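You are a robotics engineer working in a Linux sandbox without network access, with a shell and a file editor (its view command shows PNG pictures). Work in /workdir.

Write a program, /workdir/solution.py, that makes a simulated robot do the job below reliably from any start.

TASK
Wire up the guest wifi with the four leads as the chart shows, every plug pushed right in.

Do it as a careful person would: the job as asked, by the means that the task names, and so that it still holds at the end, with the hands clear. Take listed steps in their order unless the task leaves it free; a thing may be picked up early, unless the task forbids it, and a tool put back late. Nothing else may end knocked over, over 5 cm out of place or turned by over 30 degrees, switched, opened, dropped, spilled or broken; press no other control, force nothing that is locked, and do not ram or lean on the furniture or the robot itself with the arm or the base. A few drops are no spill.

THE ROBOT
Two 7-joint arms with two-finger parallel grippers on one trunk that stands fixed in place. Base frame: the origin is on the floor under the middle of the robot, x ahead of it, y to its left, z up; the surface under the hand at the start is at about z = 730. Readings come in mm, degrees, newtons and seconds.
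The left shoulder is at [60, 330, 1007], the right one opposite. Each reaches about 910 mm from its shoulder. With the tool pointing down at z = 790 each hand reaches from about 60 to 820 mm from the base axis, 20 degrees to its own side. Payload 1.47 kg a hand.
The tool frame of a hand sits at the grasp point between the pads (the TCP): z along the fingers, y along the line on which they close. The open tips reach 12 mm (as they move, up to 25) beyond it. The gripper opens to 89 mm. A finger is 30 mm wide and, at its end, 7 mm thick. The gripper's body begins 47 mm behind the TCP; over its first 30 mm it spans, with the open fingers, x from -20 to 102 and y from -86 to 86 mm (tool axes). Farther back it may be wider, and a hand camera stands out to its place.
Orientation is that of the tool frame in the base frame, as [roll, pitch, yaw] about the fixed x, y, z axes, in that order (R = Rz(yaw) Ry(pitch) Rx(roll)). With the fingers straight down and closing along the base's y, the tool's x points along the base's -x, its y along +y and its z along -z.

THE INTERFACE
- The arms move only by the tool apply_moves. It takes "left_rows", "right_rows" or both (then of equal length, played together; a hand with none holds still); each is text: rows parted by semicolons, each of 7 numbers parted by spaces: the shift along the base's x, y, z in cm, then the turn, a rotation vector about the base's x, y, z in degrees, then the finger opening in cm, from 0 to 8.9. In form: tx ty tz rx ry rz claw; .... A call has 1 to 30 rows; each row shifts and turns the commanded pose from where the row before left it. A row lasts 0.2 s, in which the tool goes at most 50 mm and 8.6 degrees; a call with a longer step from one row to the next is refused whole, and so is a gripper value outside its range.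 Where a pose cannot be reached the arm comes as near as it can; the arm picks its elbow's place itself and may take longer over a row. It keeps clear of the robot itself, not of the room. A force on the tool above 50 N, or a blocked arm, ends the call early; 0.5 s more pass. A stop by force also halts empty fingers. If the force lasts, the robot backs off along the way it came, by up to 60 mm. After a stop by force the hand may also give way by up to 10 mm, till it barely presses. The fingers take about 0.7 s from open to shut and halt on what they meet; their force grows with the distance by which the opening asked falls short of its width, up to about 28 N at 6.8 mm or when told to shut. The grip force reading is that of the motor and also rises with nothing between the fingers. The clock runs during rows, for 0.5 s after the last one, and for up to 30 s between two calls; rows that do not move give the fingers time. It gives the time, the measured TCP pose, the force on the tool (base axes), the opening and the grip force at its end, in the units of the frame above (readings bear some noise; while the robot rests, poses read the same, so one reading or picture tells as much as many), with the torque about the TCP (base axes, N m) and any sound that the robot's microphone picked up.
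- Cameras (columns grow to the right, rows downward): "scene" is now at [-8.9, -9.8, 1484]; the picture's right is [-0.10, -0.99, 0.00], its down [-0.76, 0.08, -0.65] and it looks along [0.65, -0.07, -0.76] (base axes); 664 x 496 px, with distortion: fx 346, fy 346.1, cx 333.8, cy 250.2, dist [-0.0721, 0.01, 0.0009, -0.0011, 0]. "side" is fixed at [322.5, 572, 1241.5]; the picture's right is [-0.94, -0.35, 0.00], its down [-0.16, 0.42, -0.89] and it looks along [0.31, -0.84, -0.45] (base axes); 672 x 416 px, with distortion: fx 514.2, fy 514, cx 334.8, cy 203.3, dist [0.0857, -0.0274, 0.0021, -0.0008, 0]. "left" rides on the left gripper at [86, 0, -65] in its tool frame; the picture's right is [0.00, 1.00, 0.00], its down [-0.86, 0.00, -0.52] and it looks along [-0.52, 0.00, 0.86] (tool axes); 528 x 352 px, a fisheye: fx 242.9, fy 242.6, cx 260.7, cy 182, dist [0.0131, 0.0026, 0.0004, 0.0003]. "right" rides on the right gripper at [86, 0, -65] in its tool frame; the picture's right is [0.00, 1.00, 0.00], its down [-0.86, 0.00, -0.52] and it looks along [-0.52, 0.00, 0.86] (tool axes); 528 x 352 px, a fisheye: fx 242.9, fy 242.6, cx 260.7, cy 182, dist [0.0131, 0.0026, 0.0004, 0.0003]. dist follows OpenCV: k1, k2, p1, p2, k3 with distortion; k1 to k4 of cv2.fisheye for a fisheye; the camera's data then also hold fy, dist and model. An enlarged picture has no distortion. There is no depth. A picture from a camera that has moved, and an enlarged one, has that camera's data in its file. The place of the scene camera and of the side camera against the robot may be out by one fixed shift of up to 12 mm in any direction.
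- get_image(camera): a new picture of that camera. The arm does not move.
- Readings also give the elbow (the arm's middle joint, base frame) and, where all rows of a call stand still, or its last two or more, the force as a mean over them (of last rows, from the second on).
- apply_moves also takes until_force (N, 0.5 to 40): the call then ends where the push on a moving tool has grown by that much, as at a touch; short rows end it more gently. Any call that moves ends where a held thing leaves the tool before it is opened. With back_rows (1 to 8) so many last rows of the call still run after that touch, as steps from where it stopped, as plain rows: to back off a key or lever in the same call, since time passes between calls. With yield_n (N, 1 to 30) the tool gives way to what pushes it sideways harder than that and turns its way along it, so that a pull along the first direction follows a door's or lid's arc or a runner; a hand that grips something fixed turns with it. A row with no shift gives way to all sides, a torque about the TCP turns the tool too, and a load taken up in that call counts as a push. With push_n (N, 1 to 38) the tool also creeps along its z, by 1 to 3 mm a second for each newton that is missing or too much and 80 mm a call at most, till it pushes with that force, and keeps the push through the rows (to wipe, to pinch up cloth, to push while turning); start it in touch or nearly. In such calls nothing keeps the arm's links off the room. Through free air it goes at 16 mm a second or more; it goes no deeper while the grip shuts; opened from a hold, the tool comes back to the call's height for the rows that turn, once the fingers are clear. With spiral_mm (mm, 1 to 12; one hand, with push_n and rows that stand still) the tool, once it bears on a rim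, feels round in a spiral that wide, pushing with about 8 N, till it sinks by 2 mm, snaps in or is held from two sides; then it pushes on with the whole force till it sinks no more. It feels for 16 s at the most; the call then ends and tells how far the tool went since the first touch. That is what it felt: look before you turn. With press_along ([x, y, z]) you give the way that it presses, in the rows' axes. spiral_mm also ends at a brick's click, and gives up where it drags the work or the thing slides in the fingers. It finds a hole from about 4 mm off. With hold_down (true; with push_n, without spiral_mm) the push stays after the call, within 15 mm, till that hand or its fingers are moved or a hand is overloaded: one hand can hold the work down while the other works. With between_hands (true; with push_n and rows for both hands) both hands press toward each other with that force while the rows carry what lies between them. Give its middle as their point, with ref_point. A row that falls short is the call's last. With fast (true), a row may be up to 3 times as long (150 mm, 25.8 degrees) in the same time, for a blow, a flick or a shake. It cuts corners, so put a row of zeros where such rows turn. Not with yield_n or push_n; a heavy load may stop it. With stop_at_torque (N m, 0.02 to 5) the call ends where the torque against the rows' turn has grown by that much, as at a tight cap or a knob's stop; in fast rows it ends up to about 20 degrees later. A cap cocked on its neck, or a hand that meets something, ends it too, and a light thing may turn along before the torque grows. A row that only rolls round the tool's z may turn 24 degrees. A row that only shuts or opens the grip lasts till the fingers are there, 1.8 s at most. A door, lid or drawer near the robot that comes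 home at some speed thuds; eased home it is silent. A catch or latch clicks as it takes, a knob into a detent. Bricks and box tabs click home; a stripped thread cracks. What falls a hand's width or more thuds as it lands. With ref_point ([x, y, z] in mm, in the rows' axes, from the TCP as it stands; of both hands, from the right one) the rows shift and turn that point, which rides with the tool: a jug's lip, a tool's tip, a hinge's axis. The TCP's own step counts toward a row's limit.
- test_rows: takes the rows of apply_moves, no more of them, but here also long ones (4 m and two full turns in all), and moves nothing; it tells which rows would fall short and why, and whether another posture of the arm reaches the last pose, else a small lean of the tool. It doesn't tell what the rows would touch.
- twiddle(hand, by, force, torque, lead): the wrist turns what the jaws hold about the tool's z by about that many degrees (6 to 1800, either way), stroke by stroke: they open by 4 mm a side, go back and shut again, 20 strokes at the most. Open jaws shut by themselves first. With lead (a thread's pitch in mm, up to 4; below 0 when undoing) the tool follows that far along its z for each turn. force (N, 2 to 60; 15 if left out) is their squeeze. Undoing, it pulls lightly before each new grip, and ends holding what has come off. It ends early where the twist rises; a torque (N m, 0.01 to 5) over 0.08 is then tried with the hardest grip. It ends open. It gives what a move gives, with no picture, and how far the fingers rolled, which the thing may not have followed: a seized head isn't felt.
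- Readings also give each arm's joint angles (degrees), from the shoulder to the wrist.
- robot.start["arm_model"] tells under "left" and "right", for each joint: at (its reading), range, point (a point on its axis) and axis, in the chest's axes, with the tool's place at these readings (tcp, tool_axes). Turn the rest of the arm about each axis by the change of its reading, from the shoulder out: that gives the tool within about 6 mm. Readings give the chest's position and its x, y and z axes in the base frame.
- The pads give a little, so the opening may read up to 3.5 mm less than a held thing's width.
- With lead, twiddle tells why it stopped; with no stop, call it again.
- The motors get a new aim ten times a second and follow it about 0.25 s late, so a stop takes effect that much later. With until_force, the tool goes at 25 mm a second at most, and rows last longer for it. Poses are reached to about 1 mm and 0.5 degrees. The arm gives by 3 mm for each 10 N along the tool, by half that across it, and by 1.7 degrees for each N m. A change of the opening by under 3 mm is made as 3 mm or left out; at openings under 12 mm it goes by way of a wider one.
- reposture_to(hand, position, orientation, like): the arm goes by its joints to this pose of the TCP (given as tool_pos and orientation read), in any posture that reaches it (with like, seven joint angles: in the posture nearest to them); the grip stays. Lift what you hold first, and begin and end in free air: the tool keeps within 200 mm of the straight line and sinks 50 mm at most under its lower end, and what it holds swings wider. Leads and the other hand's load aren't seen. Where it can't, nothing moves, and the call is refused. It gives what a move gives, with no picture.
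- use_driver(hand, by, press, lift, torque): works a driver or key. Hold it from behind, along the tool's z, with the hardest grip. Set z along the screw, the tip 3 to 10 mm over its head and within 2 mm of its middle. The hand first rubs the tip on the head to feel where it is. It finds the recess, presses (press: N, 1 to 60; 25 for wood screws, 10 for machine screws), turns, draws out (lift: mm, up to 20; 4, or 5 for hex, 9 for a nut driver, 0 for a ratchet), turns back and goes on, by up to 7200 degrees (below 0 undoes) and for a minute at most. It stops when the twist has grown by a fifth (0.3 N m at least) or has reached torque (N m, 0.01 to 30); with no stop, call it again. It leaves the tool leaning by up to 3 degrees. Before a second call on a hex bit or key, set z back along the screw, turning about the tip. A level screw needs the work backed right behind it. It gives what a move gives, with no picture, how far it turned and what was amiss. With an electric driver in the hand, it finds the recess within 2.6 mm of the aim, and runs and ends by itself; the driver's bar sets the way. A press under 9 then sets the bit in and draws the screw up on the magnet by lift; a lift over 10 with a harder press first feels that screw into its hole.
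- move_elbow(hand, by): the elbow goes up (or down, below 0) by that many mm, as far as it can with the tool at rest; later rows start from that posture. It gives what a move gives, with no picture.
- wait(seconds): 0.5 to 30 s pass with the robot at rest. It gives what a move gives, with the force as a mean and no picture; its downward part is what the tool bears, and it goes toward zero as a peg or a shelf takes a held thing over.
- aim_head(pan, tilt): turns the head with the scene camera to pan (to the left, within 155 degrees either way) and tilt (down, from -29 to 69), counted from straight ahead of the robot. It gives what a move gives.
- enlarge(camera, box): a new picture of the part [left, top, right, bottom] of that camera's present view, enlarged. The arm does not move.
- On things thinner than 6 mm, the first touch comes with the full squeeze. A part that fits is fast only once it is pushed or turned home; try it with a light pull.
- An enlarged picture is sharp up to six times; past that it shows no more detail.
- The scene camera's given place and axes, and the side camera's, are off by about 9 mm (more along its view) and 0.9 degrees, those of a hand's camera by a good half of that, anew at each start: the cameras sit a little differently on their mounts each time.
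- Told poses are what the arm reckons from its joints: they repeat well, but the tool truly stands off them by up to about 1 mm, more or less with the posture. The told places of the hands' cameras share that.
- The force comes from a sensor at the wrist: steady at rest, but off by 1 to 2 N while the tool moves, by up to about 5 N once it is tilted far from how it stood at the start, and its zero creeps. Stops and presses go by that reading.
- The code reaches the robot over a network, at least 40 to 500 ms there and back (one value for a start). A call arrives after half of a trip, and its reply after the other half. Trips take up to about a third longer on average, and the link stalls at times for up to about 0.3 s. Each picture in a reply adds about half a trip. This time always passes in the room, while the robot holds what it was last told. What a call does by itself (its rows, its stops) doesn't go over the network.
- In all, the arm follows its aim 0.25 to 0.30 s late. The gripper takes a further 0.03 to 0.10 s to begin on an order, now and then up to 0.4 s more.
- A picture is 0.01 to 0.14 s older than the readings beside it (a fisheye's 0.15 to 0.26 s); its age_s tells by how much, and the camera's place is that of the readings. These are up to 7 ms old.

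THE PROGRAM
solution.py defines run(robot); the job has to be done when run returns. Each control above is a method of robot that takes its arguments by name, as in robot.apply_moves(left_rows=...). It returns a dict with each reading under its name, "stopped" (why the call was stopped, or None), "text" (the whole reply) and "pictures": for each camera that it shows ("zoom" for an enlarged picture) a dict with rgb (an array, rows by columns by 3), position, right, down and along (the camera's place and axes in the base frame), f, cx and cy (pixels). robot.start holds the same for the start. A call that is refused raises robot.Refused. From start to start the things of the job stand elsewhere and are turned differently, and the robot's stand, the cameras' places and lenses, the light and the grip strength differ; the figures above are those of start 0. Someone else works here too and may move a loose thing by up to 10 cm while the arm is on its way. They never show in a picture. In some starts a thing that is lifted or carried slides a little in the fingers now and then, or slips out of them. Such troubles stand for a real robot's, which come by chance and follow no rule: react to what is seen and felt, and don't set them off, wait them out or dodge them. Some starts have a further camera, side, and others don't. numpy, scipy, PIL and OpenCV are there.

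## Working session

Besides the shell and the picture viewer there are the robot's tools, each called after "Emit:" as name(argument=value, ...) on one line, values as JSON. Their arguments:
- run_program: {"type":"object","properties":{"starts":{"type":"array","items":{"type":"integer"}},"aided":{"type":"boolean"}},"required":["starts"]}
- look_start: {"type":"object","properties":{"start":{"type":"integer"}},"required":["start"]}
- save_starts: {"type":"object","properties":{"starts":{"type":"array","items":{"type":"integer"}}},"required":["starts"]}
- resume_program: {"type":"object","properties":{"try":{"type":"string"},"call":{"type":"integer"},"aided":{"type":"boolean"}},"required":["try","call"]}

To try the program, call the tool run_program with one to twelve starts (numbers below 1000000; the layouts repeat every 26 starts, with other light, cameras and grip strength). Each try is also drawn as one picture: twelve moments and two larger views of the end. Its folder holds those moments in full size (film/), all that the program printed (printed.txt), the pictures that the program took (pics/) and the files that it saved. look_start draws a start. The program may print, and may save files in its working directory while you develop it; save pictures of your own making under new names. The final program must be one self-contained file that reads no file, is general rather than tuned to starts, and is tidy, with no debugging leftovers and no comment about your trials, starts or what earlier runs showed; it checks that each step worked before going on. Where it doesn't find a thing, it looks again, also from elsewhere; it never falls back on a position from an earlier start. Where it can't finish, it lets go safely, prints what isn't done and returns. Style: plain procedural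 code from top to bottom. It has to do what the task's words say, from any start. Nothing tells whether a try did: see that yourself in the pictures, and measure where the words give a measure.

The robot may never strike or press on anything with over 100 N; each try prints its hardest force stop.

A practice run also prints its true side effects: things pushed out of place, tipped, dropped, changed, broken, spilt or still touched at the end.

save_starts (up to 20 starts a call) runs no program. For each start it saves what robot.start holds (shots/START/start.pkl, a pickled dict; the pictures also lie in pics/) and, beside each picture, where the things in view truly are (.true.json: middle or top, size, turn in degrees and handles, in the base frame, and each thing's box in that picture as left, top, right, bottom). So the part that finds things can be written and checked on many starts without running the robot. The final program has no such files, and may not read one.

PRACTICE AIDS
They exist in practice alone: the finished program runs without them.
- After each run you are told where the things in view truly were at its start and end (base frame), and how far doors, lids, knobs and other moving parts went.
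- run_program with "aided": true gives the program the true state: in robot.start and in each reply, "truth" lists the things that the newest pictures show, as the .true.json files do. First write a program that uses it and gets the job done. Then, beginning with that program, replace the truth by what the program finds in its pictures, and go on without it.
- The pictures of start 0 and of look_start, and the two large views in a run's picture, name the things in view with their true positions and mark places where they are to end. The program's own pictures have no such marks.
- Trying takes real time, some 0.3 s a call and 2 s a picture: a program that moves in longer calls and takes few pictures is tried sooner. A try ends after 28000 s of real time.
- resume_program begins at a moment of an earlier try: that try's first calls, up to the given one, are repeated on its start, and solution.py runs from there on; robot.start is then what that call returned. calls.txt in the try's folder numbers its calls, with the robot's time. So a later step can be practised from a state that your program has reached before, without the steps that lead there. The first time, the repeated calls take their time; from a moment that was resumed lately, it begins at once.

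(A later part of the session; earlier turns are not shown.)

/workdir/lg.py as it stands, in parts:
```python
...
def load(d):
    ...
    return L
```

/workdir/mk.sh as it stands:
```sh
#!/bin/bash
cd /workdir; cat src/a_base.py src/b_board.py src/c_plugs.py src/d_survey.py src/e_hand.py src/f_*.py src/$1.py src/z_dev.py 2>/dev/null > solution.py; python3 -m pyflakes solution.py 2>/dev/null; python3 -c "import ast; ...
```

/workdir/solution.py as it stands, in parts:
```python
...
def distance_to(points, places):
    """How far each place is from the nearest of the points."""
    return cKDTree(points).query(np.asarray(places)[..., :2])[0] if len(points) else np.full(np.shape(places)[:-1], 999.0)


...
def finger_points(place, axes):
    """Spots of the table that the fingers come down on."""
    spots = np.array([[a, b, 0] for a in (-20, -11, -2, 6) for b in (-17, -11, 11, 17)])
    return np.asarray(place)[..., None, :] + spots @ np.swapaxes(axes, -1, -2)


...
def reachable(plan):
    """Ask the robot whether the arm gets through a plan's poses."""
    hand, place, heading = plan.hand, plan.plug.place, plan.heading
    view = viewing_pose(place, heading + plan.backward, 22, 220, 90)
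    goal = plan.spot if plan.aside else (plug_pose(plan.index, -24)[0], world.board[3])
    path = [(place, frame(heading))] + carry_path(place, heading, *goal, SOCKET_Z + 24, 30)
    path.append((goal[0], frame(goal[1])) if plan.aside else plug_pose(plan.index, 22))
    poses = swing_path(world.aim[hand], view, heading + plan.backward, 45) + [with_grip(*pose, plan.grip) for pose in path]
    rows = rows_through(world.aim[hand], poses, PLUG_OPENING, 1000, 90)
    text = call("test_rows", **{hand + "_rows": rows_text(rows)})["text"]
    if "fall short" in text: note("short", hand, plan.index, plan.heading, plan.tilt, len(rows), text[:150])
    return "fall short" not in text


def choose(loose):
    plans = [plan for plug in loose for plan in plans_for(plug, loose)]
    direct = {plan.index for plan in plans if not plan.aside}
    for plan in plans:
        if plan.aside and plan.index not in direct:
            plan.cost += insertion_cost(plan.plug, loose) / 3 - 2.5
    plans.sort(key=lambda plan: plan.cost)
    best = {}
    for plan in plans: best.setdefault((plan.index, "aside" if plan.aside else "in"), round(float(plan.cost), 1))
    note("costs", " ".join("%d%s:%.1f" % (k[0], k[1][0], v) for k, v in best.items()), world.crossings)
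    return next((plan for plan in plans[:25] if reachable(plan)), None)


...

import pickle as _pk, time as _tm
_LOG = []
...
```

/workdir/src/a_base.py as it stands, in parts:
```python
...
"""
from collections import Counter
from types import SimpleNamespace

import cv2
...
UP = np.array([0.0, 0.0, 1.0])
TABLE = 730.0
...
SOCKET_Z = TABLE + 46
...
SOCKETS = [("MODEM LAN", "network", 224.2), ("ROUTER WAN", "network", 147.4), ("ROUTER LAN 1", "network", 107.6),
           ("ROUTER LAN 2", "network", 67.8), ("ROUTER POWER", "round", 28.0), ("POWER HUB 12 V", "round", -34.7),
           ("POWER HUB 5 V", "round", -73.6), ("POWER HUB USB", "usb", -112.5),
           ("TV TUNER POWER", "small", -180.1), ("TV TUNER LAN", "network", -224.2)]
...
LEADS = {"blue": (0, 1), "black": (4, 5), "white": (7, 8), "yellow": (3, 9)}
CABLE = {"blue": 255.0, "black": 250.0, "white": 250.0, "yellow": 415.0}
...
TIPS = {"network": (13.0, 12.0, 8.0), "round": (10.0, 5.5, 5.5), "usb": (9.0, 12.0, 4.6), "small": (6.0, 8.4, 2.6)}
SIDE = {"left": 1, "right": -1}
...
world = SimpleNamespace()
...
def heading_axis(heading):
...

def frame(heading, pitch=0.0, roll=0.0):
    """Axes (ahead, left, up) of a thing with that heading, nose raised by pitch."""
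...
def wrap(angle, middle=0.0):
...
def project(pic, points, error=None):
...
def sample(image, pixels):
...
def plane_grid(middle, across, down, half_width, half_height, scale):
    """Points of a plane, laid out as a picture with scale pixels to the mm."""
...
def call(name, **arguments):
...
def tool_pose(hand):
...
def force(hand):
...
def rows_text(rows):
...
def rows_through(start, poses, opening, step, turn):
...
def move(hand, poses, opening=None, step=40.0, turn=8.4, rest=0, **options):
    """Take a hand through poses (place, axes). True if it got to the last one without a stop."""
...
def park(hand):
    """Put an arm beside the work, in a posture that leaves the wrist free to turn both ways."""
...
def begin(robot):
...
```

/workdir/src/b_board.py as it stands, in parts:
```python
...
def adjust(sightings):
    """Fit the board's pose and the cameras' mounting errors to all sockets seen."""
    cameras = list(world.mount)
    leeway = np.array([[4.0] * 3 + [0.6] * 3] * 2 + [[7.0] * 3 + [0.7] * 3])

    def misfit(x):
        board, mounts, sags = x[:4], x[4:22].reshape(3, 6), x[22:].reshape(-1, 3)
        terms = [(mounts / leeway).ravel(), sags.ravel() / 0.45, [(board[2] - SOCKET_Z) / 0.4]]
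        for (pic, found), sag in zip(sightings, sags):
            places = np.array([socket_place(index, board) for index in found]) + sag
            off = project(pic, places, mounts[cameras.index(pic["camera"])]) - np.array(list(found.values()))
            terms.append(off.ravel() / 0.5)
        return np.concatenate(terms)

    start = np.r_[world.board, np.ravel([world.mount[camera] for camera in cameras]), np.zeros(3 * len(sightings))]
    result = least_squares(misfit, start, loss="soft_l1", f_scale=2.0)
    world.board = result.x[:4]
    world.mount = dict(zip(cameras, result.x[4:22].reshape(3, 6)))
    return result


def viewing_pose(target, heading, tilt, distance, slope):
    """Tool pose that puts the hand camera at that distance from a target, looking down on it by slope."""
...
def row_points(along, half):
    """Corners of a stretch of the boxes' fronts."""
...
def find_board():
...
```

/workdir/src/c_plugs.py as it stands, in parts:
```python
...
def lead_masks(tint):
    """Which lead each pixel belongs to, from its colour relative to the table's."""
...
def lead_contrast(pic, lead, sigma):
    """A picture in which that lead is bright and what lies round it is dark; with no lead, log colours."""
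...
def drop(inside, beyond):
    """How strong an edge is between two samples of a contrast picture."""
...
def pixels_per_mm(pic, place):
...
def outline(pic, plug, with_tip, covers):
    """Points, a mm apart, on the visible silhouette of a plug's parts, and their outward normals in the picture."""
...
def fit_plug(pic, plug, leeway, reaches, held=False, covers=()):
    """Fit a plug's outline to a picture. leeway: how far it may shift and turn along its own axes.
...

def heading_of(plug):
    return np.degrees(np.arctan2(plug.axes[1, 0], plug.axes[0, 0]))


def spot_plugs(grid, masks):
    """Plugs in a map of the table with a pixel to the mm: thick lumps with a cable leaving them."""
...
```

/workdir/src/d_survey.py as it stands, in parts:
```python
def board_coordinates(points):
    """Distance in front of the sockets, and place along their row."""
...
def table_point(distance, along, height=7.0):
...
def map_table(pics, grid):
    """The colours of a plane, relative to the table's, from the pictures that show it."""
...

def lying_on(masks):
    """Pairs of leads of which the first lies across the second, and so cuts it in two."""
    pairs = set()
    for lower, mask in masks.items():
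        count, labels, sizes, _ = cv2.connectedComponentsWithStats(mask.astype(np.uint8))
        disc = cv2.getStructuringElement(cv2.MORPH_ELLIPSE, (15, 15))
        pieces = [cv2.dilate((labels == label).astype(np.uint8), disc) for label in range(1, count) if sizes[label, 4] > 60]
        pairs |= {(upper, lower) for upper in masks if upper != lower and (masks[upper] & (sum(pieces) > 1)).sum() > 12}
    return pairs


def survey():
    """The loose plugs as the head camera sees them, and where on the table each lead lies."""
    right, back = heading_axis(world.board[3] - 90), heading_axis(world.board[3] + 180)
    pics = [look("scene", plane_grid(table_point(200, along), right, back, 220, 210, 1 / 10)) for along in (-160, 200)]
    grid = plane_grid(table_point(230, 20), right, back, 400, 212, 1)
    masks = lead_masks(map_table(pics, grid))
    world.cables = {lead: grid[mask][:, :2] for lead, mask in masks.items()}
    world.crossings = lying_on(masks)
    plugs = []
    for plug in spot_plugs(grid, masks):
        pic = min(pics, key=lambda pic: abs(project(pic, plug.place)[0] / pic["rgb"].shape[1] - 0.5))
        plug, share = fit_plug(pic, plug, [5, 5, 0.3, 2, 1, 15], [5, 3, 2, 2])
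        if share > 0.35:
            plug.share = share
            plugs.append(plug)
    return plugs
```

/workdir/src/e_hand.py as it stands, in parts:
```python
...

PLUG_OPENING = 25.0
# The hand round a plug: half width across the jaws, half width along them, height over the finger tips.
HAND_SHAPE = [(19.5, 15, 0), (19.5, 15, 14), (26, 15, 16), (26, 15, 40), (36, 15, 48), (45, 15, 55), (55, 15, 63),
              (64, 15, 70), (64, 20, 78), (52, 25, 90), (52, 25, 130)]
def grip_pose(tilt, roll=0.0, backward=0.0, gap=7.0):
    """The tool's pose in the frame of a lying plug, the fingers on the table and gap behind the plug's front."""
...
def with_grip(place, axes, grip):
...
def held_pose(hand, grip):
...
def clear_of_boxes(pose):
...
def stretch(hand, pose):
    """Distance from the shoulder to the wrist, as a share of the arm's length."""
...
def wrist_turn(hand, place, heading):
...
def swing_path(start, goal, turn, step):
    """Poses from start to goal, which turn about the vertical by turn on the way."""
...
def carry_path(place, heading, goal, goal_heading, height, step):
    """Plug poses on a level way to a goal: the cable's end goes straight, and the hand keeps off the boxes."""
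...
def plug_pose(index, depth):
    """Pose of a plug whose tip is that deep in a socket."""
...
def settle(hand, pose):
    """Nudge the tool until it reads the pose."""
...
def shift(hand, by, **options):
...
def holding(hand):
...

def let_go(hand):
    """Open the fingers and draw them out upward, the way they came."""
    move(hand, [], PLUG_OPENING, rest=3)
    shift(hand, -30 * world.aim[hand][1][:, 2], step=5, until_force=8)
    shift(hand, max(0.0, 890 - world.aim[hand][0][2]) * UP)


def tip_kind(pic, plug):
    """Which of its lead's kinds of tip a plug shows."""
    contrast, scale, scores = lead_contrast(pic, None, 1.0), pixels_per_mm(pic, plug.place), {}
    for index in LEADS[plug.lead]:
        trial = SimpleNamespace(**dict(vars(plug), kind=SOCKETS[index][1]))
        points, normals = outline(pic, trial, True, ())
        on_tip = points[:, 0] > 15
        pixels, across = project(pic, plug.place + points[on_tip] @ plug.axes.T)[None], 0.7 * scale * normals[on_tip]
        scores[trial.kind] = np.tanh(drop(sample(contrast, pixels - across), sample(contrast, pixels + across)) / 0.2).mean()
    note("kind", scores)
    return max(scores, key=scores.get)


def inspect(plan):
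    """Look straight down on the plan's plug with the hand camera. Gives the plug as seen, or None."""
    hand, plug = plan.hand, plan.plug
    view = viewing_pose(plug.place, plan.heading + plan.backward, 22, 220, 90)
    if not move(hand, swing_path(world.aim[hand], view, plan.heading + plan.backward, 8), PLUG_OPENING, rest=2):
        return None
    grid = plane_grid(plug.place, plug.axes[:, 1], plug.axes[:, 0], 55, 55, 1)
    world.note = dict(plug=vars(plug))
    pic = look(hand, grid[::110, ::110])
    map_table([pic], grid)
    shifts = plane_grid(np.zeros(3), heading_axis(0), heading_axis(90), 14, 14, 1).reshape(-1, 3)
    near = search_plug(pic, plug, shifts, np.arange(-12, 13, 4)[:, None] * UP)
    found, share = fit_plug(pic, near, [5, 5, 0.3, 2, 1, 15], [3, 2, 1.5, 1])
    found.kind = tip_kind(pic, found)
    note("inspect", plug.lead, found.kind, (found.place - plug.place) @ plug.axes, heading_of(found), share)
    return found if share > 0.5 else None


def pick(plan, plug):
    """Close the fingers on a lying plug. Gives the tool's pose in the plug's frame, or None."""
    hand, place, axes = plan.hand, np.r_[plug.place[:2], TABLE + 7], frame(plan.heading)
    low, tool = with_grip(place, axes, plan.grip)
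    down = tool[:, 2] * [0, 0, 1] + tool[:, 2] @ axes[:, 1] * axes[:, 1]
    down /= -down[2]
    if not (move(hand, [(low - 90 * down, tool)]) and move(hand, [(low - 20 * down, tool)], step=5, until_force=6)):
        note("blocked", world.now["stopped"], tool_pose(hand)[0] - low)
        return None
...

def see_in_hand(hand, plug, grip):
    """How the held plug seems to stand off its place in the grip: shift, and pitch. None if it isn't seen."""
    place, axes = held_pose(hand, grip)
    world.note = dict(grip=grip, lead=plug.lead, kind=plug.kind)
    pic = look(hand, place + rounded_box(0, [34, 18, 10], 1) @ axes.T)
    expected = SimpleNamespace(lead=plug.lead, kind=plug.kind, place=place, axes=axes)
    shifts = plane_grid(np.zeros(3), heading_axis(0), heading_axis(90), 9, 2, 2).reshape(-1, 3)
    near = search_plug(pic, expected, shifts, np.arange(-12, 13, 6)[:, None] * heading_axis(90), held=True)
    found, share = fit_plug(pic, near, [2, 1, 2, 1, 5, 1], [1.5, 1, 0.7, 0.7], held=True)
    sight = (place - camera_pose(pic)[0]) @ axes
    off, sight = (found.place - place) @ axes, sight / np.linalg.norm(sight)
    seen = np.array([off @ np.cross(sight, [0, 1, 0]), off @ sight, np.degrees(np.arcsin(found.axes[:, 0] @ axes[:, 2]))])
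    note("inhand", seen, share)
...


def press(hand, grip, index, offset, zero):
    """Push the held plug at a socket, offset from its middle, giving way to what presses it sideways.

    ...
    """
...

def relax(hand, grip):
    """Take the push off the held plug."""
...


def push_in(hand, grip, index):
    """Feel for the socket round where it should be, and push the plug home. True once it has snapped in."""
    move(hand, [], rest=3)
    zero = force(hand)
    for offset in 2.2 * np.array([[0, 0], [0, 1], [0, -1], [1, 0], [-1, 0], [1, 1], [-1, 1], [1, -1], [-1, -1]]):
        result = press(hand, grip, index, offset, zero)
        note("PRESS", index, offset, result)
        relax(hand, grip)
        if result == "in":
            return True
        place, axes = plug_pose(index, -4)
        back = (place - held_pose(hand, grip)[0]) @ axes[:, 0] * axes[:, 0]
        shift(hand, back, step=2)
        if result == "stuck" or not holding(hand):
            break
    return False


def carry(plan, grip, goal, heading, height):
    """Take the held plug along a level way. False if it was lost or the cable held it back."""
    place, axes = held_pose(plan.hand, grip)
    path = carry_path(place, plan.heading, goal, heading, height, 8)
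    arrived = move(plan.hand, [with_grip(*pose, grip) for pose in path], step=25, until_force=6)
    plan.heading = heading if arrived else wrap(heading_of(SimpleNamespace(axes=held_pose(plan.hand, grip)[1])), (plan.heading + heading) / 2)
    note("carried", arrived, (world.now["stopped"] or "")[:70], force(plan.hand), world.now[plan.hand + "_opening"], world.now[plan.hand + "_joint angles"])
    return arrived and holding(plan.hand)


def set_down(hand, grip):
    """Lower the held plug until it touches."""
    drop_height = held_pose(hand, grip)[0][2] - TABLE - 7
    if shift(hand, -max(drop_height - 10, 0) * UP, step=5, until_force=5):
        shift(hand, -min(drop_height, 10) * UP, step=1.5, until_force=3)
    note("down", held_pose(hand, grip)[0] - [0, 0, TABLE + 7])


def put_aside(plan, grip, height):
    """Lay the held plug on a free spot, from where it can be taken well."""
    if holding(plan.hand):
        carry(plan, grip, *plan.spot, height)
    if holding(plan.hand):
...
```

```bash
cd /workdir && cp -r src src_v2 && python3 - <<'EOF'
s=open('src/b_board.py').read()
s=s.replace('[[4.0] * 3 + [0.6] * 3] * 2 + [[7.0] * 3 + [0.7] * 3]','[[6.0] * 3 + [0.6] * 3] * 2 + [[9.0, 9.0, 14.0] + [0.9] * 3]')
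open('src/b_board.py','w').write(s)

s=open('src/d_survey.py').read()
a=s.index('def lying_on'); 
s=s[:a]+'''def lying_on(masks):
    """Pairs of leads of which the first lies across the second, and so cuts it in two."""
    pairs = set()
    for lower, mask in masks.items():
        count, labels, sizes, _ = cv2.connectedComponentsWithStats(mask.astype(np.uint8))
        pieces = [np.argwhere(labels == label) for label in range(1, count) if sizes[label, 4] > 150]
        for one, other in combinations(pieces, 2):
            gaps, nearest = cKDTree(one).query(other)
            if gaps.min() < 45:
                line = np.linspace(one[nearest[gaps.argmin()]], other[gaps.argmin()], 20).round().astype(int)
                pairs |= {(upper, lower) for upper in masks if upper != lower and masks[upper][tuple(line.T)].mean() > 0.2}
    return pairs


def table_pictures(by_hand):
    """Pictures of the table's right and left half, from the head or from the hands."""
    right, back, pics = heading_axis(world.board[3] - 90), heading_axis(world.board[3] + 180), []
    for hand, along in (("right", -160), ("left", 200)):
        if by_hand:
            move(hand, [viewing_pose(table_point(170, along), world.board[3], 20, 400, 75)], rest=2)
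        pics.append(look(hand if by_hand else "scene", plane_grid(table_point(200, along), right, back, 220, 210, 1 / 10)))
        if by_hand:
            park(hand)
    return pics


def survey(by_hand=False):
    """The loose plugs, and where on the table each lead lies."""
    pics = table_pictures(by_hand)
    grid = plane_grid(table_point(215, 20), heading_axis(world.board[3] - 90), heading_axis(world.board[3] + 180), 350, 197, 1)
    masks = lead_masks(map_table(pics, grid))
    world.cables = {lead: grid[mask][:, :2] for lead, mask in masks.items()}
    world.crossings = lying_on(masks)
    plugs = []
    for plug in spot_plugs(grid, masks):
        pic = min(pics, key=lambda pic: abs(project(pic, plug.place)[0] / pic["rgb"].shape[1] - 0.5))
        plug, plug.share = fit_plug(pic, plug, [5, 5, 0.3, 2, 1, 15], [5, 3, 2, 2])
        if plug.share > 0.35:
            plugs.append(plug)
    return plugs
'''
open('src/d_survey.py','w').write(s)
s=open('src/a_base.py').read()
s=s.replace("from collections import Counter\n","from collections import Counter\nfrom itertools import combinations, permutations\n")
open('src/a_base.py','w').write(s)

s=open('src/e_hand.py').read()
a=s.index('def let_go'); b=s.index('def tip_kind')
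s=s[:a]+'''def let_go(hand):
    """Open the fingers and draw them out upward. If they catch on a cable, they step aside and try again."""
    move(hand, [], PLUG_OPENING, rest=3)
    shift(hand, -20 * world.aim[hand][1][:, 2], step=5, until_force=8)
    for way in (90, -90, -90, 180, 0, 0):
        if shift(hand, max(0.0, 865 - world.aim[hand][0][2]) * UP, step=5, until_force=6):
            break
        note("NOTE", "hooked", force(hand))
        shift(hand, -20 * UP, step=5, until_force=5)
        shift(hand, 25 * world.aim[hand][1] @ heading_axis(way), step=5, until_force=5)
    else:
        shift(hand, 250 * UP, step=5, until_force=38)
    shift(hand, max(0.0, 895 - world.aim[hand][0][2]) * UP, step=20)


'''+s[b:]
a=s.index('def tip_kind'); b=s.index('def inspect')
s=s[:a]+'''def tip_fit(pic, plug, kind):
    """How well that kind of tip fits what the picture shows at the plug's front."""
    contrast, scale = lead_contrast(pic, None, 1.0), pixels_per_mm(pic, plug.place)
    points, normals = outline(pic, SimpleNamespace(**dict(vars(plug), kind=kind)), True, ())
    on_tip = points[:, 0] > 15
    pixels, across = project(pic, plug.place + points[on_tip] @ plug.axes.T)[None], 0.7 * scale * normals[on_tip]
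    return np.tanh(drop(sample(contrast, pixels - across), sample(contrast, pixels + across)) / 0.2).mean()


'''+s[b:]
s=s.replace('''    found.kind = tip_kind(pic, found)
''','''    left, right = (tip_fit(pic, found, SOCKETS[index][1]) for index in LEADS[plug.lead])
    world.right_way[plug.lead] += (left - right) * plug.side * share
''')
s=s.replace('heading_of(found), share)\n','heading_of(found), share, left, right)\n')
a=s.index('def press('); b=s.index('def relax')
s=s[:a]+'''def press(hand, grip, index, zero):
    """Push the held plug straight ahead into a socket, giving way to what presses it sideways.

    Gives "in" once it has snapped in and stands at its stop, "rim" if it bears on the rim, else "stuck".
    """
    mouth, axes = plug_pose(index, 0)
    length, heard, first, hardest = TIPS[SOCKETS[index][1]][0], len(world.heard), None, 0.0
    step, turn = np.array([3.5, 0.0, 0.0]), np.zeros(3)
    for _ in range(30):
        aim, tool = world.aim[hand]
        pivot = held_pose(hand, grip)[0] + (14 + length) * axes[:, 0] - tool_pose(hand)[0]
        twist = Rotation.from_rotvec(turn).as_matrix()
        goal = aim + axes @ step + pivot - twist @ pivot, twist @ tool
        move(hand, [goal], rest=2)
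        if world.now["stopped"] is None:
            world.aim[hand] = goal
        place, stance = held_pose(hand, grip)
        felt = (force(hand) - zero) @ axes
        depth, push = (place - mouth) @ axes[:, 0], -felt[0]
        note("push", (place + (14 + length) * (stance[:, 0] - axes[:, 0]) - mouth) @ axes, felt, (world.aim[hand][0] - tool_pose(hand)[0]) @ axes, Rotation.from_matrix(stance).as_rotvec(degrees=True), world.heard[heard:])
        snapped = any("snap" in line for line in world.heard[heard:])
        if snapped and push > min(hardest + 6, 31):
            break
        hardest = hardest if snapped else max(hardest, push)
        first = depth if first is None and push > 2 else first
        if push > 12 and depth < 2.5 and depth - first < 0.55 and not snapped:
            return "rim"
        if push > 36 or depth > length + 6 or world.now["stopped"] or not holding(hand):
            break
        ahead = 2.2 if np.hypot(*felt[1:]) < 3 + 0.15 * push else 0.6
        lift = 0.45 * ahead * (push > 2)
        step = np.array([ahead, 0.2 * felt[1], 0.3 * felt[2] + lift])
        turn = Rotation.from_matrix(axes @ stance.T).as_rotvec() * (push > 2)
    return "in" if snapped else "stuck"


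'''+s[b:]
a=s.index('def push_in(')
s=s[:a]+'''def push_in(hand, grip, index):
    """Feel for the socket round where it should be, and push the plug home. True once it has snapped in."""
    move(hand, [], rest=3)
    zero = force(hand)
    place, axes = plug_pose(index, -4)
    for offset in 2.2 * np.array([[0, 0], [0, 1], [0, -1], [1, 0], [-1, 0], [1, 1], [-1, 1], [1, -1], [-1, -1]]):
        front = with_grip(place + axes[:, 1:] @ (offset + world.miss[hand]), axes, grip)
        move(hand, [front], step=4, rest=1)
        settle(hand, front)
        result = press(hand, grip, index, zero)
        note("PRESS", index, offset, result)
        relax(hand, grip)
        off = (held_pose(hand, grip)[0] - place) @ axes
        if result == "in":
            world.miss[hand] += 0.5 * (off[1:] - world.miss[hand]) * [1, 0]
            return True
        shift(hand, -(off[0] + 2) * axes[:, 0], step=2)
        if result == "stuck" or not holding(hand):
            break
    return False


def carry(plan, grip, goal, heading, height):
    """Take the held plug along a level way. False if it was lost or the cable held it back."""
    path = carry_path(held_pose(plan.hand, grip)[0], plan.heading, goal, heading, height, 8)
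    arrived = move(plan.hand, [with_grip(*pose, grip) for pose in path], step=25, until_force=6)
    plan.heading = wrap(heading_of(held_pose(plan.hand, grip)[1]), (plan.heading + heading) / 2)
    note("carried", arrived, (world.now["stopped"] or "")[:70], force(plan.hand), world.now[plan.hand + "_opening"], world.now[plan.hand + "_joint angles"])
    return arrived and holding(plan.hand)


def set_down(hand, grip):
    """Lower the held plug onto the table; if it meets something on the way, try again a little farther out."""
    for last in (False, False, True):
        above = held_pose(hand, grip)[0][2] - TABLE - 7
        if shift(hand, -max(above - 10, 0) * UP, step=5, until_force=4):
            shift(hand, -min(above, 10) * UP, step=1.5, until_force=3)
        note("down", held_pose(hand, grip)[0] - [0, 0, TABLE + 7])
        if last or held_pose(hand, grip)[0][2] < TABLE + 15:
            return
        shift(hand, 10 * UP - 22 * heading_axis(world.board[3]), step=5, until_force=6)


def put_aside(plan, grip, height):
    """Lay the held plug on its spot, rolled over if the plan says so."""
    hand = plan.hand
    if holding(hand) and carry(plan, grip, *plan.spot, height) and plan.tumble:
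        place, axes = held_pose(hand, grip)
        move(hand, [with_grip(place, axes @ frame(0, 0, part * plan.tumble), grip) for part in np.arange(1, 11) / 10], step=25)
        world.on_side.discard(plan.plug.lead)
    if holding(hand):
        set_down(hand, grip)


def insert(plan, grip):
    """Take the held plug to its socket and push it home; if that fails, lay it down again."""
    hand, front = plan.hand, plug_pose(plan.plug.index, -24)
    see_in_hand(hand, plan.plug, grip)
    ready = carry(plan, grip, front[0], world.board[3], CARRY_HEIGHT)
    ready = ready and move(hand, [with_grip(*front, grip)], step=5, until_force=6) and holding(hand)
    if ready: see_in_hand(hand, plan.plug, grip)
    if ready and push_in(hand, grip, plan.plug.index):
        world.seated.add(plan.plug.index)
        return True
    put_aside(plan, grip, CARRY_HEIGHT)
    return False


def tug(plan):
    """Pinch a lead by its cable and drag it a little way, to free its plug."""
    hand = plan.hand
    above = with_grip(plan.plug.place + 130 * UP, frame(plan.heading), plan.grip)
    if move(hand, swing_path(world.aim[hand], above, plan.heading, 8), PLUG_OPENING) and reach_down(plan, plan.plug) is not None:
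        shift(hand, 0.8 * UP, rest=1)
        move(hand, [], 0.0, rest=3)
        note("closed", world.now[hand + "_opening"])
        if world.now[hand + "_opening"] > 1.5:
            shift(hand, 6 * UP, step=5, until_force=6)
            shift(hand, plan.spot[0] - plan.plug.place, step=5, until_force=6)
    let_go(hand)


def work(plan):
    """Carry out a plan. True if it went as planned."""
    if plan.action == "tug":
        return tug(plan)
    hand, plug, done = plan.hand, inspect(plan), False
    if plug is None:
        return False
    plan.heading = wrap(heading_of(plug.axes), plan.heading)
    grip = pick(plan, plug)
    if grip is not None:
        width = world.now[hand + "_opening"]
        if plan.roll == 0:
            (world.on_side.add if width < 14.8 else world.on_side.discard)(plug.lead)
        if plan.action == "insert" and abs(width - 16) < 0.6:
            done = insert(plan, grip)
        else:
            put_aside(plan, grip, plan.height)
            done = plan.action != "insert" and holding(hand)
    let_go(hand)
    return done
'''
a=s.index('def pick('); b=s.index('def see_in_hand')
s=s[:a]+'''def reach_down(plan, plug):
    """Lower the open fingers round a plug until they touch. Gives how high over the table, or None if too high."""
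    hand, axes = plan.hand, frame(plan.heading)
    low, tool = with_grip(np.r_[plug.place[:2], TABLE + 7], axes, plan.grip)
    down = tool[:, 2] * [0, 0, 1] + tool[:, 2] @ axes[:, 1] * axes[:, 1]
    down /= -down[2]
    if not (move(hand, [(low - 90 * down, tool)]) and move(hand, [(low - 20 * down, tool)], step=5, until_force=6)):
        note("blocked", world.now["stopped"], tool_pose(hand)[0] - low)
        return None
    settle(hand, (low - 20 * down, tool))
    if shift(hand, 12 * down, step=2.5, until_force=4):
        shift(hand, 12 * down, step=0.9, until_force=3)
    height = tool_pose(hand)[0][2] - low[2]
    note("touch", tool_pose(hand)[0] - low, force(hand))
    return height if height < 6.5 else None


def pick(plan, plug):
    """Close the fingers on a lying plug. Gives the tool's pose in the plug's frame, or None."""
    hand, place, axes = plan.hand, np.r_[plug.place[:2], TABLE + 7], frame(plan.heading)
    low, tool = with_grip(place, axes, plan.grip)
    height = reach_down(plan, plug)
    if height is None:
        return None
    for attempt, raised in enumerate(sorted({max(height, 0.0) + 0.8, max(height + 0.8, 5.0)})):
        if attempt:
            move(hand, [], PLUG_OPENING, rest=3)
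        move(hand, [(np.r_[world.aim[hand][0][:2], low[2] + raised], tool)], rest=2)
        move(hand, [], 0.0, rest=3)
        note("closed", world.now[hand + "_opening"], world.now[hand + "_gripper_force"], tool_pose(hand)[0] - low, force(hand))
        if world.now[hand + "_opening"] < (16.6 if plan.roll == 0 else 20.0):
            break
    offset = (tool_pose(hand)[0] - place) @ axes
    return ((offset if plan.roll else offset * [1, 0, 1]), plan.grip[1]) if holding(hand) else None


'''+s[b:]
s=s.replace("PLUG_OPENING = 25.0\n","PLUG_OPENING = 25.0\nCARRY_HEIGHT = SOCKET_Z + 24\n").replace("heading_of(found)","heading_of(found.axes)")
open('src/e_hand.py','w').write(s)

s=open('src/c_plugs.py').read()
s=s.replace('''def heading_of(plug):
    return np.degrees(np.arctan2(plug.axes[1, 0], plug.axes[0, 0]))''','''def heading_of(axes):
    return np.degrees(np.arctan2(axes[1, 0], axes[0, 0]))''')
open('src/c_plugs.py','w').write(s)
EOF
cat > src/f_plan.py <<'EOF'

# ---------------------------------------------------------------- choosing the next step

# Leads wait in lanes, this far in front of the sockets, so that no finished loop hangs over a loose plug.
LANES = [120.0, 220.0, 265.0, 310.0]


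def loop_points(lead):
    """Where a lead runs once both its plugs are in."""
    left, right = (SOCKETS[index][2] for index in LEADS[lead])
    return np.array([table_point(25 + 125 * abs(np.sin(angle)) ** 0.8, (left + right + (left - right) * np.cos(angle)) / 2)[:2]
                     for angle in np.linspace(0, np.pi, 41)])


def distance_to(points, places):
    """How far each place is from the nearest of the points."""
    return cKDTree(points).query(np.asarray(places)[..., :2])[0] if len(points) else np.full(np.shape(places)[:-1], 999.0)


def under_loops(lead, places):
    """How much the other leads' finished loops are in the way at these places."""
    loops = [point for name in LEADS if name != lead and set(LEADS[name]) <= world.seated for point in loop_points(name)]
    return np.clip((45 - distance_to(loops, places)) / 18, 0, 1)


def room_at(lead, places):
    """How far these places are from the other leads."""
    return distance_to(np.concatenate([points for name, points in world.cables.items() if name != lead]), places)


def finger_points(place, axes):
    """Spots of the table that the fingers come down on."""
    spots = np.array([[a, b, 0] for a in (-20, -11, -2, 6) for b in (-17, -11, 11, 17)])
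    return np.asarray(place)[..., None, :] + spots @ np.swapaxes(axes, -1, -2)


def assign(seen):
    """Give each loose plug its end of the lead, its socket, and the anchor that its cable comes from."""
    loose = []
    for lead, sockets in LEADS.items():
        ends = dict(zip((1, -1), sockets[::1 if world.right_way[lead] > -0.3 else -1]))
        sides = [side for side in ends if ends[side] not in world.seated]
        own = sorted((plug for plug in seen if plug.lead == lead), key=lambda plug: -plug.share)[:len(sides)]
        own.sort(key=lambda plug: -board_coordinates(plug.place)[1])
        if len(own) < len(sides) and own and wrap(heading_of(own[0].axes) - world.board[3]) < 0:
            sides.reverse()
        for plug, side in zip(own, sides):
            plug.side, plug.index, plug.kind = side, ends[side], SOCKETS[ends[side]][1]
            plug.partner = next((mate for mate in own if mate is not plug), None)
            plug.last = ends[-side] in world.seated
            plug.anchor = (table_point(38, SOCKETS[ends[-side]][2]) if plug.last else
                           plug.partner.place if plug.partner else plug.place - (CABLE[lead] + 48) * plug.axes[:, 0])
            loose.append(plug)
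    return loose


def lanes_of(loose):
    """Give the leads with no plug in yet their lanes, in the order in which they lie; what lies on top goes farther out."""
    courses = {plug.lead: np.array(board_coordinates([plug.place, plug.anchor][::plug.side]))[:, ::-1]
               for plug in loose if not plug.last}

    def farther(outer, inner):
        (far, far_along), (near, near_along) = courses[outer], courses[inner]
        alongs = np.linspace(max(far_along[0], near_along[0]), min(far_along[1], near_along[1]), 9)
        lead_by = np.interp(alongs, far_along, far) - np.interp(alongs, near_along, near)
        return np.clip(lead_by / 20, -1, 1).mean() + 2 * ((outer, inner) in world.crossings) - 2 * ((inner, outer) in world.crossings)

    order = max(permutations(courses), key=lambda order: sum(farther(outer, inner) for inner, outer in combinations(order, 2)))
    return {lead: lane for lane, lead in enumerate(order, 1 if world.seated else 0)}


def facing_from(plug, places):
    """The heading in which a plug lies at ease at these places."""
    chords, sideways = places - plug.anchor, world.board[3] + 90 * plug.side
    return np.clip(wrap(np.degrees(np.arctan2(chords[..., 1], chords[..., 0])), sideways), sideways - 35, sideways + 35)


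def lane_spot(plug, lane):
    half = CABLE[plug.lead] / 2 + 22
    middle = np.clip(np.mean([SOCKETS[index][2] for index in LEADS[plug.lead]]), half - 235, 280 - half)
    place = table_point(LANES[lane], middle + plug.side * half)
    return place, facing_from(plug, place)


def free_spot(plug):
    """The best place near a plug to lay it down, while the lead's other plug is in."""
    right, back = heading_axis(world.board[3] - 90), heading_axis(world.board[3] + 180)
    places = plane_grid(table_point(222, 30), right, back, 276, 132, 1 / 12).reshape(-1, 3)
    headings = facing_from(plug, places)
    room = room_at(plug.lead, finger_points(places, np.array([frame(heading) for heading in headings]))).min(1)
    span = np.linalg.norm(places - plug.anchor, axis=1) / CABLE[plug.lead]
    cost = (np.linalg.norm(places - plug.place, axis=1) / 60 + 4 * np.clip((20 - room) / 12, 0, 1)
            + 6 * under_loops(plug.lead, places) + 60 * np.maximum(span - 0.97, 0) + 12 * np.maximum(0.85 - span, 0))
    return places[cost.argmin()], headings[cost.argmin()]


def partner_cost(plug):
    """How badly the lead's other plug comes to lie if this one goes in first."""
    if not plug.partner:
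        return 0.0
    socket = table_point(0, SOCKETS[plug.index][2])
    chord, radius = plug.partner.place - socket, CABLE[plug.lead] + 15
    rest = socket + radius * chord / np.linalg.norm(chord)
    along = board_coordinates(rest)[1]
    return (np.clip(max(-245 - along, along - 300) / 5, 0, 12) + 4 * under_loops(plug.lead, rest)
            + max(radius - np.linalg.norm(chord), 0) / 25 + np.clip((30 - room_at(plug.lead, rest)) / 10, 0, 2))


def wishes(loose):
    """What could be done next, with its cost: the outer leads go to their lanes first, then the innermost goes in."""
    lanes = lanes_of(loose)
    note("lanes", lanes, world.crossings, dict(world.right_way))
    for plug in loose:
        lane = lanes.get(plug.lead)
        spot = free_spot(plug) if plug.last else lane_spot(plug, lane)
        wait = 0 if plug.last else 8 * (1 + lane - min(lanes.values()))
        short, beside = np.subtract(board_coordinates(spot[0]), board_coordinates(plug.place))
        astray = bool(lane) and (short > 22 or abs(beside) > 50)
        if astray:
            wait = -7 * lane - np.linalg.norm(spot[0] - plug.anchor) / 100
        yield wait + (0 if astray else 4.5) + 4 * (room_at(plug.lead, spot[0]) < 22), plug, "aside", spot
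        yield wait + 6.5, plug, "tug", spot
        if plug.lead in world.on_side and not astray:
            yield wait, plug, "tumble", spot
        elif not astray:
            yield wait + partner_cost(plug), plug, "insert", spot


def tug_point(plug):
    """A free stretch of a lead's cable near its plug, in the guise of a plug, and the place to drag it to."""
    points = world.cables[plug.lead]
    distance, along = board_coordinates(np.c_[points, 0 * points[:, 0]])
    span = np.linalg.norm(points - plug.place[:2], axis=1)
    cost = (np.abs(span - 60) / 30 + 9 * (span < 45) + np.clip((26 - room_at(plug.lead, points)) / 3, 0, 9)
            + 9 * under_loops(plug.lead, points) + 9 * (distance < 60) + 9 * (along < -275))
    near = points[np.linalg.norm(points - points[cost.argmin()], axis=1) < 14]
    place, way = np.r_[near.mean(0), TABLE + 7], np.linalg.svd(near - near.mean(0), full_matrices=False)[2][0]
    way = np.r_[way, 0] * np.sign(way @ (plug.place - place)[:2])
    outward = heading_axis(world.board[3]) * np.clip(distance[cost.argmin()] - 280, -45, 45)
    heading = np.degrees(np.arctan2(way[1], way[0]))
    return SimpleNamespace(**dict(vars(plug), place=place, axes=frame(heading))), (place - 40 * way + outward, heading)


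def plans_for(cost, plug, action, spot, loose):
    """The hands and grips with which a wish can be met, each with its cost."""
    cost += world.tries[plug.index, action]
    if action == "tug":
        plug, spot = tug_point(plug)
    heading = wrap(heading_of(plug.axes), world.board[3] + 90 * plug.side)
    place, axes, spot = np.r_[plug.place[:2], TABLE + 7], frame(heading), (spot[0], wrap(spot[1], heading))
    fingers = finger_points(place, axes)
    bodies = [other.place[:2] + ahead * other.axes[:2, 0] for other in loose if other.index != plug.index for ahead in (-10, 0, 10, 20)]
    cost += 1.5 * (room_at(plug.lead, fingers).min() < 4) + 7 * (distance_to(bodies, fingers).min() < 10) + 8 * under_loops(plug.lead, place)
    way = np.linspace(place, spot[0], 12)
    height = CARRY_HEIGHT if under_loops(plug.lead, way).any() or room_at(plug.lead, way[2:]).min() < 25 else TABLE + 25
    grips = {"insert": [(tilt, 0, 0) for tilt in (10, 18, 25)], "tumble": [(0, 25 * plug.side, 0)]}.get(action) or [
        (tilt, roll, backward) for tilt in (0, 15) for roll in (0, -12, 12, -20, 20, -27, 27) for backward in (0, -180 * plug.side)]
    for tilt, roll, backward in grips:
        tumble = -70 * plug.side * (action == "tumble")
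        grip = grip_pose(tilt, roll, backward, 7.0 if action == "insert" else 2.0)
        goal = plug_pose(plug.index, 14) if action == "insert" else (spot[0], frame(spot[1], 0, tumble))
        poses = with_grip(place, axes, grip), with_grip(*goal, grip)
        for hand in SIDE if clear_of_boxes(poses[0]) else ():
            reach = max(stretch(hand, pose) for pose in poses)
            turn = max(wrist_turn(hand, place, heading + backward), wrist_turn(hand, spot[0], spot[1] + backward) * (action != "insert"))
            effort = 8 * max(reach - 0.85, 0) + max(turn - 140, 0) / 20 + abs(roll) / 20 + abs(backward) / 180 + tilt / 20
            if reach < 0.97 and turn < 170:
                yield SimpleNamespace(cost=cost + effort + world.tries[plug.index, hand] / 4, hand=hand, plug=plug, action=action,
                                      heading=heading, tilt=tilt, roll=roll, backward=backward, tumble=tumble, grip=grip, spot=spot,
                                      height=height)


def reachable(plan):
    """Ask the robot whether the arm gets through a plan's poses."""
    hand, place, heading = plan.hand, plan.plug.place, plan.heading
    view = viewing_pose(place, heading + plan.backward, 22, 220, 90)
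    goal = (plug_pose(plan.plug.index, -24)[0], world.board[3]) if plan.action == "insert" else plan.spot
    path = [(place, frame(heading))] + carry_path(place, heading, *goal, CARRY_HEIGHT, 30)
    path.append(plug_pose(plan.plug.index, 22) if plan.action == "insert" else (goal[0], frame(goal[1], 0, plan.tumble)))
    poses = swing_path(world.aim[hand], view, heading + plan.backward, 45) + [with_grip(*pose, plan.grip) for pose in path]
    rows = rows_through(world.aim[hand], poses, PLUG_OPENING, 1000, 90)
    text = call("test_rows", **{hand + "_rows": rows_text(rows)})["text"]
    if "fall short" in text: note("short", hand, plan.plug.index, plan.action, plan.heading, plan.tilt, len(rows), text[:150])
    return "fall short" not in text


def choose(loose):
    plans = sorted((plan for wish in wishes(loose) for plan in plans_for(*wish, loose)), key=lambda plan: plan.cost)
    best = {}
    for plan in plans: best.setdefault((plan.plug.index, plan.action), round(float(plan.cost), 1))
    note("costs", " ".join("%d%s:%.1f" % (k[0], k[1][:3], v) for k, v in list(best.items())[:8]))
    return next((plan for plan in plans[:60] if reachable(plan)), None)
EOF
cat > src/m_v3.py <<'EOF'


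def run(robot):
    begin(robot)
    find_board()
    world.seated, world.on_side, world.tries, world.right_way = set(), set(), Counter(), Counter()
    world.miss = {hand: np.zeros(2) for hand in SIDE}
    for turn in range(26):
        look("scene", row_points(0, 280))
        loose = assign(survey())
        note("SURVEY", turn, [(p.index, np.round(board_coordinates(p.place)).astype(int).tolist(), round(heading_of(p.axes))) for p in loose])
        plan = choose(loose)
        if plan is None:
            break
        note("CHOSE", plan.hand, plan.plug.lead, plan.plug.index, plan.action, plan.heading, plan.tilt, plan.roll, plan.backward, np.array(board_coordinates(plan.spot[0])), plan.spot[1])
        done = work(plan)
        world.tries[plan.plug.index, plan.action] += 1 if done else 3
        world.tries[plan.plug.index, plan.hand] += 0 if done else 3
        park(plan.hand)
    survey(True)
    print("seated", sorted(world.seated), turn, [h for h in world.heard if "snap" not in h])
EOF
./mk.sh m_v3
cat > t5.py <<'EOF'
from lg import *
import time,sys
src=open('solution.py').read(); exec(src[:src.index('import pickle as _pk')])
def note(*a): print('   ',*a)
for d in sorted(glob.glob('runs/01[015]_start*'), key=lambda s:int(s.split('start')[1])):
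    L=load(d); world.mount=L[-1]['mount']; world.board=L[-1]['board']; world.seated=set(); world.tries=Counter(); world.on_side=set(); world.right_way=Counter()
    pics=[L[-1],L[-2]]
    def look(c,p): return pics.pop(0)
    def reachable(p): return True
    t0=time.time(); loose=assign(survey()); plan=choose(loose)
    print(d,len(loose),plan.hand,plan.plug.index,plan.action,plan.tilt,plan.roll,np.round(board_coordinates(plan.plug.place)),np.round(board_coordinates(plan.spot[0])),round(time.time()-t0,1))
EOF
python3 t5.py | grep -v costs | paste - - | sed -e "s/'//g" -e 's/ *lanes//' -e 's/runs.01._//'
```

```text
 {yellow: 0, white: 1, black: 2, blue: 3} {(white, yellow), (black, yellow)} {}	start0 8 right 0 aside 0 0 [291. 144.] [310. 280.] 0.5
 {yellow: 0, white: 1, black: 2, blue: 3} set() {}	start1 8 left 0 aside 0 0 [227. 157.] [310. 280.] 0.4
 {yellow: 0, white: 1, blue: 2, black: 3} set() {}	start2 8 right 4 aside 0 0 [165.  98.] [310. 144.] 0.5
 {yellow: 0, white: 1, blue: 2, black: 3} {(black, blue)} {}	start3 8 right 4 aside 0 0 [184. 123.] [310. 144.] 0.4
 {yellow: 0, white: 1, black: 2, blue: 3} set() {}	start4 8 left 1 aside 0 0 [232.  -5.] [310. -19.] 0.4
 {yellow: 0, black: 1, white: 2, blue: 3} {(white, black)} {}	start5 8 right 0 aside 0 0 [190. 283.] [310. 280.] 0.4
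 {yellow: 0, white: 1, black: 2, blue: 3} {(white, yellow)} {}	start6 8 left 0 aside 0 0 [199. 258.] [310. 280.] 0.4
 {yellow: 0, white: 1, black: 2, blue: 3} {(white, yellow), (blue, black)} {}	start7 8 left 1 aside 0 0 [167.  21.] [310. -19.] 0.4
 {yellow: 0, white: 1, black: 2, blue: 3} {(white, yellow), (black, yellow)} {}	start8 8 left 0 aside 0 0 [215. 271.] [310. 280.] 0.4
 {yellow: 0, white: 1, black: 2, blue: 3} set() {}	start9 8 left 1 aside 0 0 [219. -13.] [310. -19.] 0.4
 {yellow: 0, white: 1, black: 2, blue: 3} {(blue, black)} {}	start10 8 left 0 aside 0 0 [217. 225.] [310. 280.] 0.4
 {yellow: 0, white: 1, black: 2, blue: 3} set() {}	start11 8 left 0 aside 0 0 [171. 248.] [310. 280.] 0.4
 {yellow: 0, white: 1, blue: 2, black: 3} {(white, yellow), (black, blue)} {}	start12 8 left 4 aside 0 0 [134. 177.] [310. 144.] 0.4
 {yellow: 0, white: 1, black: 2, blue: 3} {(white, yellow)} {}	start13 8 left 0 aside 0 0 [240. 187.] [310. 280.] 0.5
 {yellow: 0, white: 1, black: 2, blue: 3} set() {}	start14 8 left 1 aside 0 0 [245. -78.] [310. -19.] 0.5
 {yellow: 0, white: 1, black: 2, blue: 3} {(white, yellow)} {}	start15 8 left 0 aside 0 0 [185. 104.] [310. 280.] 0.4
 {yellow: 0, white: 1, black: 2, blue: 3} {(white, yellow)} {}	start16 8 left 0 aside 0 0 [213. 173.] [310. 280.] 0.4
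 {yellow: 0, white: 1, black: 2, blue: 3} set() {}	start17 8 left 0 aside 0 0 [191. 208.] [310. 280.] 0.5
 {white: 0, yellow: 1, black: 2, blue: 3} set() {}	start18 8 left 1 aside 0 0 [270. -25.] [310. -19.] 0.4
 {yellow: 0, black: 1, white: 2, blue: 3} {(black, yellow)} {}	start19 8 left 0 aside 0 0 [116. 221.] [310. 280.] 0.4
 {yellow: 0, black: 1, white: 2, blue: 3} set() {}	start20 8 left 1 aside 0 0 [258. -66.] [310. -19.] 0.4
 {yellow: 0, black: 1, white: 2, blue: 3} set() {}	start21 8 left 0 aside 0 0 [224. 218.] [310. 280.] 0.4
 {yellow: 0, white: 1, blue: 2, black: 3} {(black, blue)} {}	start22 8 right 5 aside 0 0 [138. -54.] [ 310. -150.] 0.4
 {yellow: 0, white: 1, black: 2, blue: 3} set() {}	start23 8 left 0 aside 0 0 [172. 230.] [310. 280.] 0.4
 {yellow: 0, black: 1, white: 2, blue: 3} {(black, yellow)} {}	start24 8 left 0 aside 0 0 [248. 108.] [310. 280.] 0.5
```

```bash
cd /workdir && sed -i 's/effort = 8 \* max(reach - 0.85, 0) + /effort = reach + 8 * max(reach - 0.85, 0) + /' src/f_plan.py && ./mk.sh m_v3
```

```text
(no output)
```

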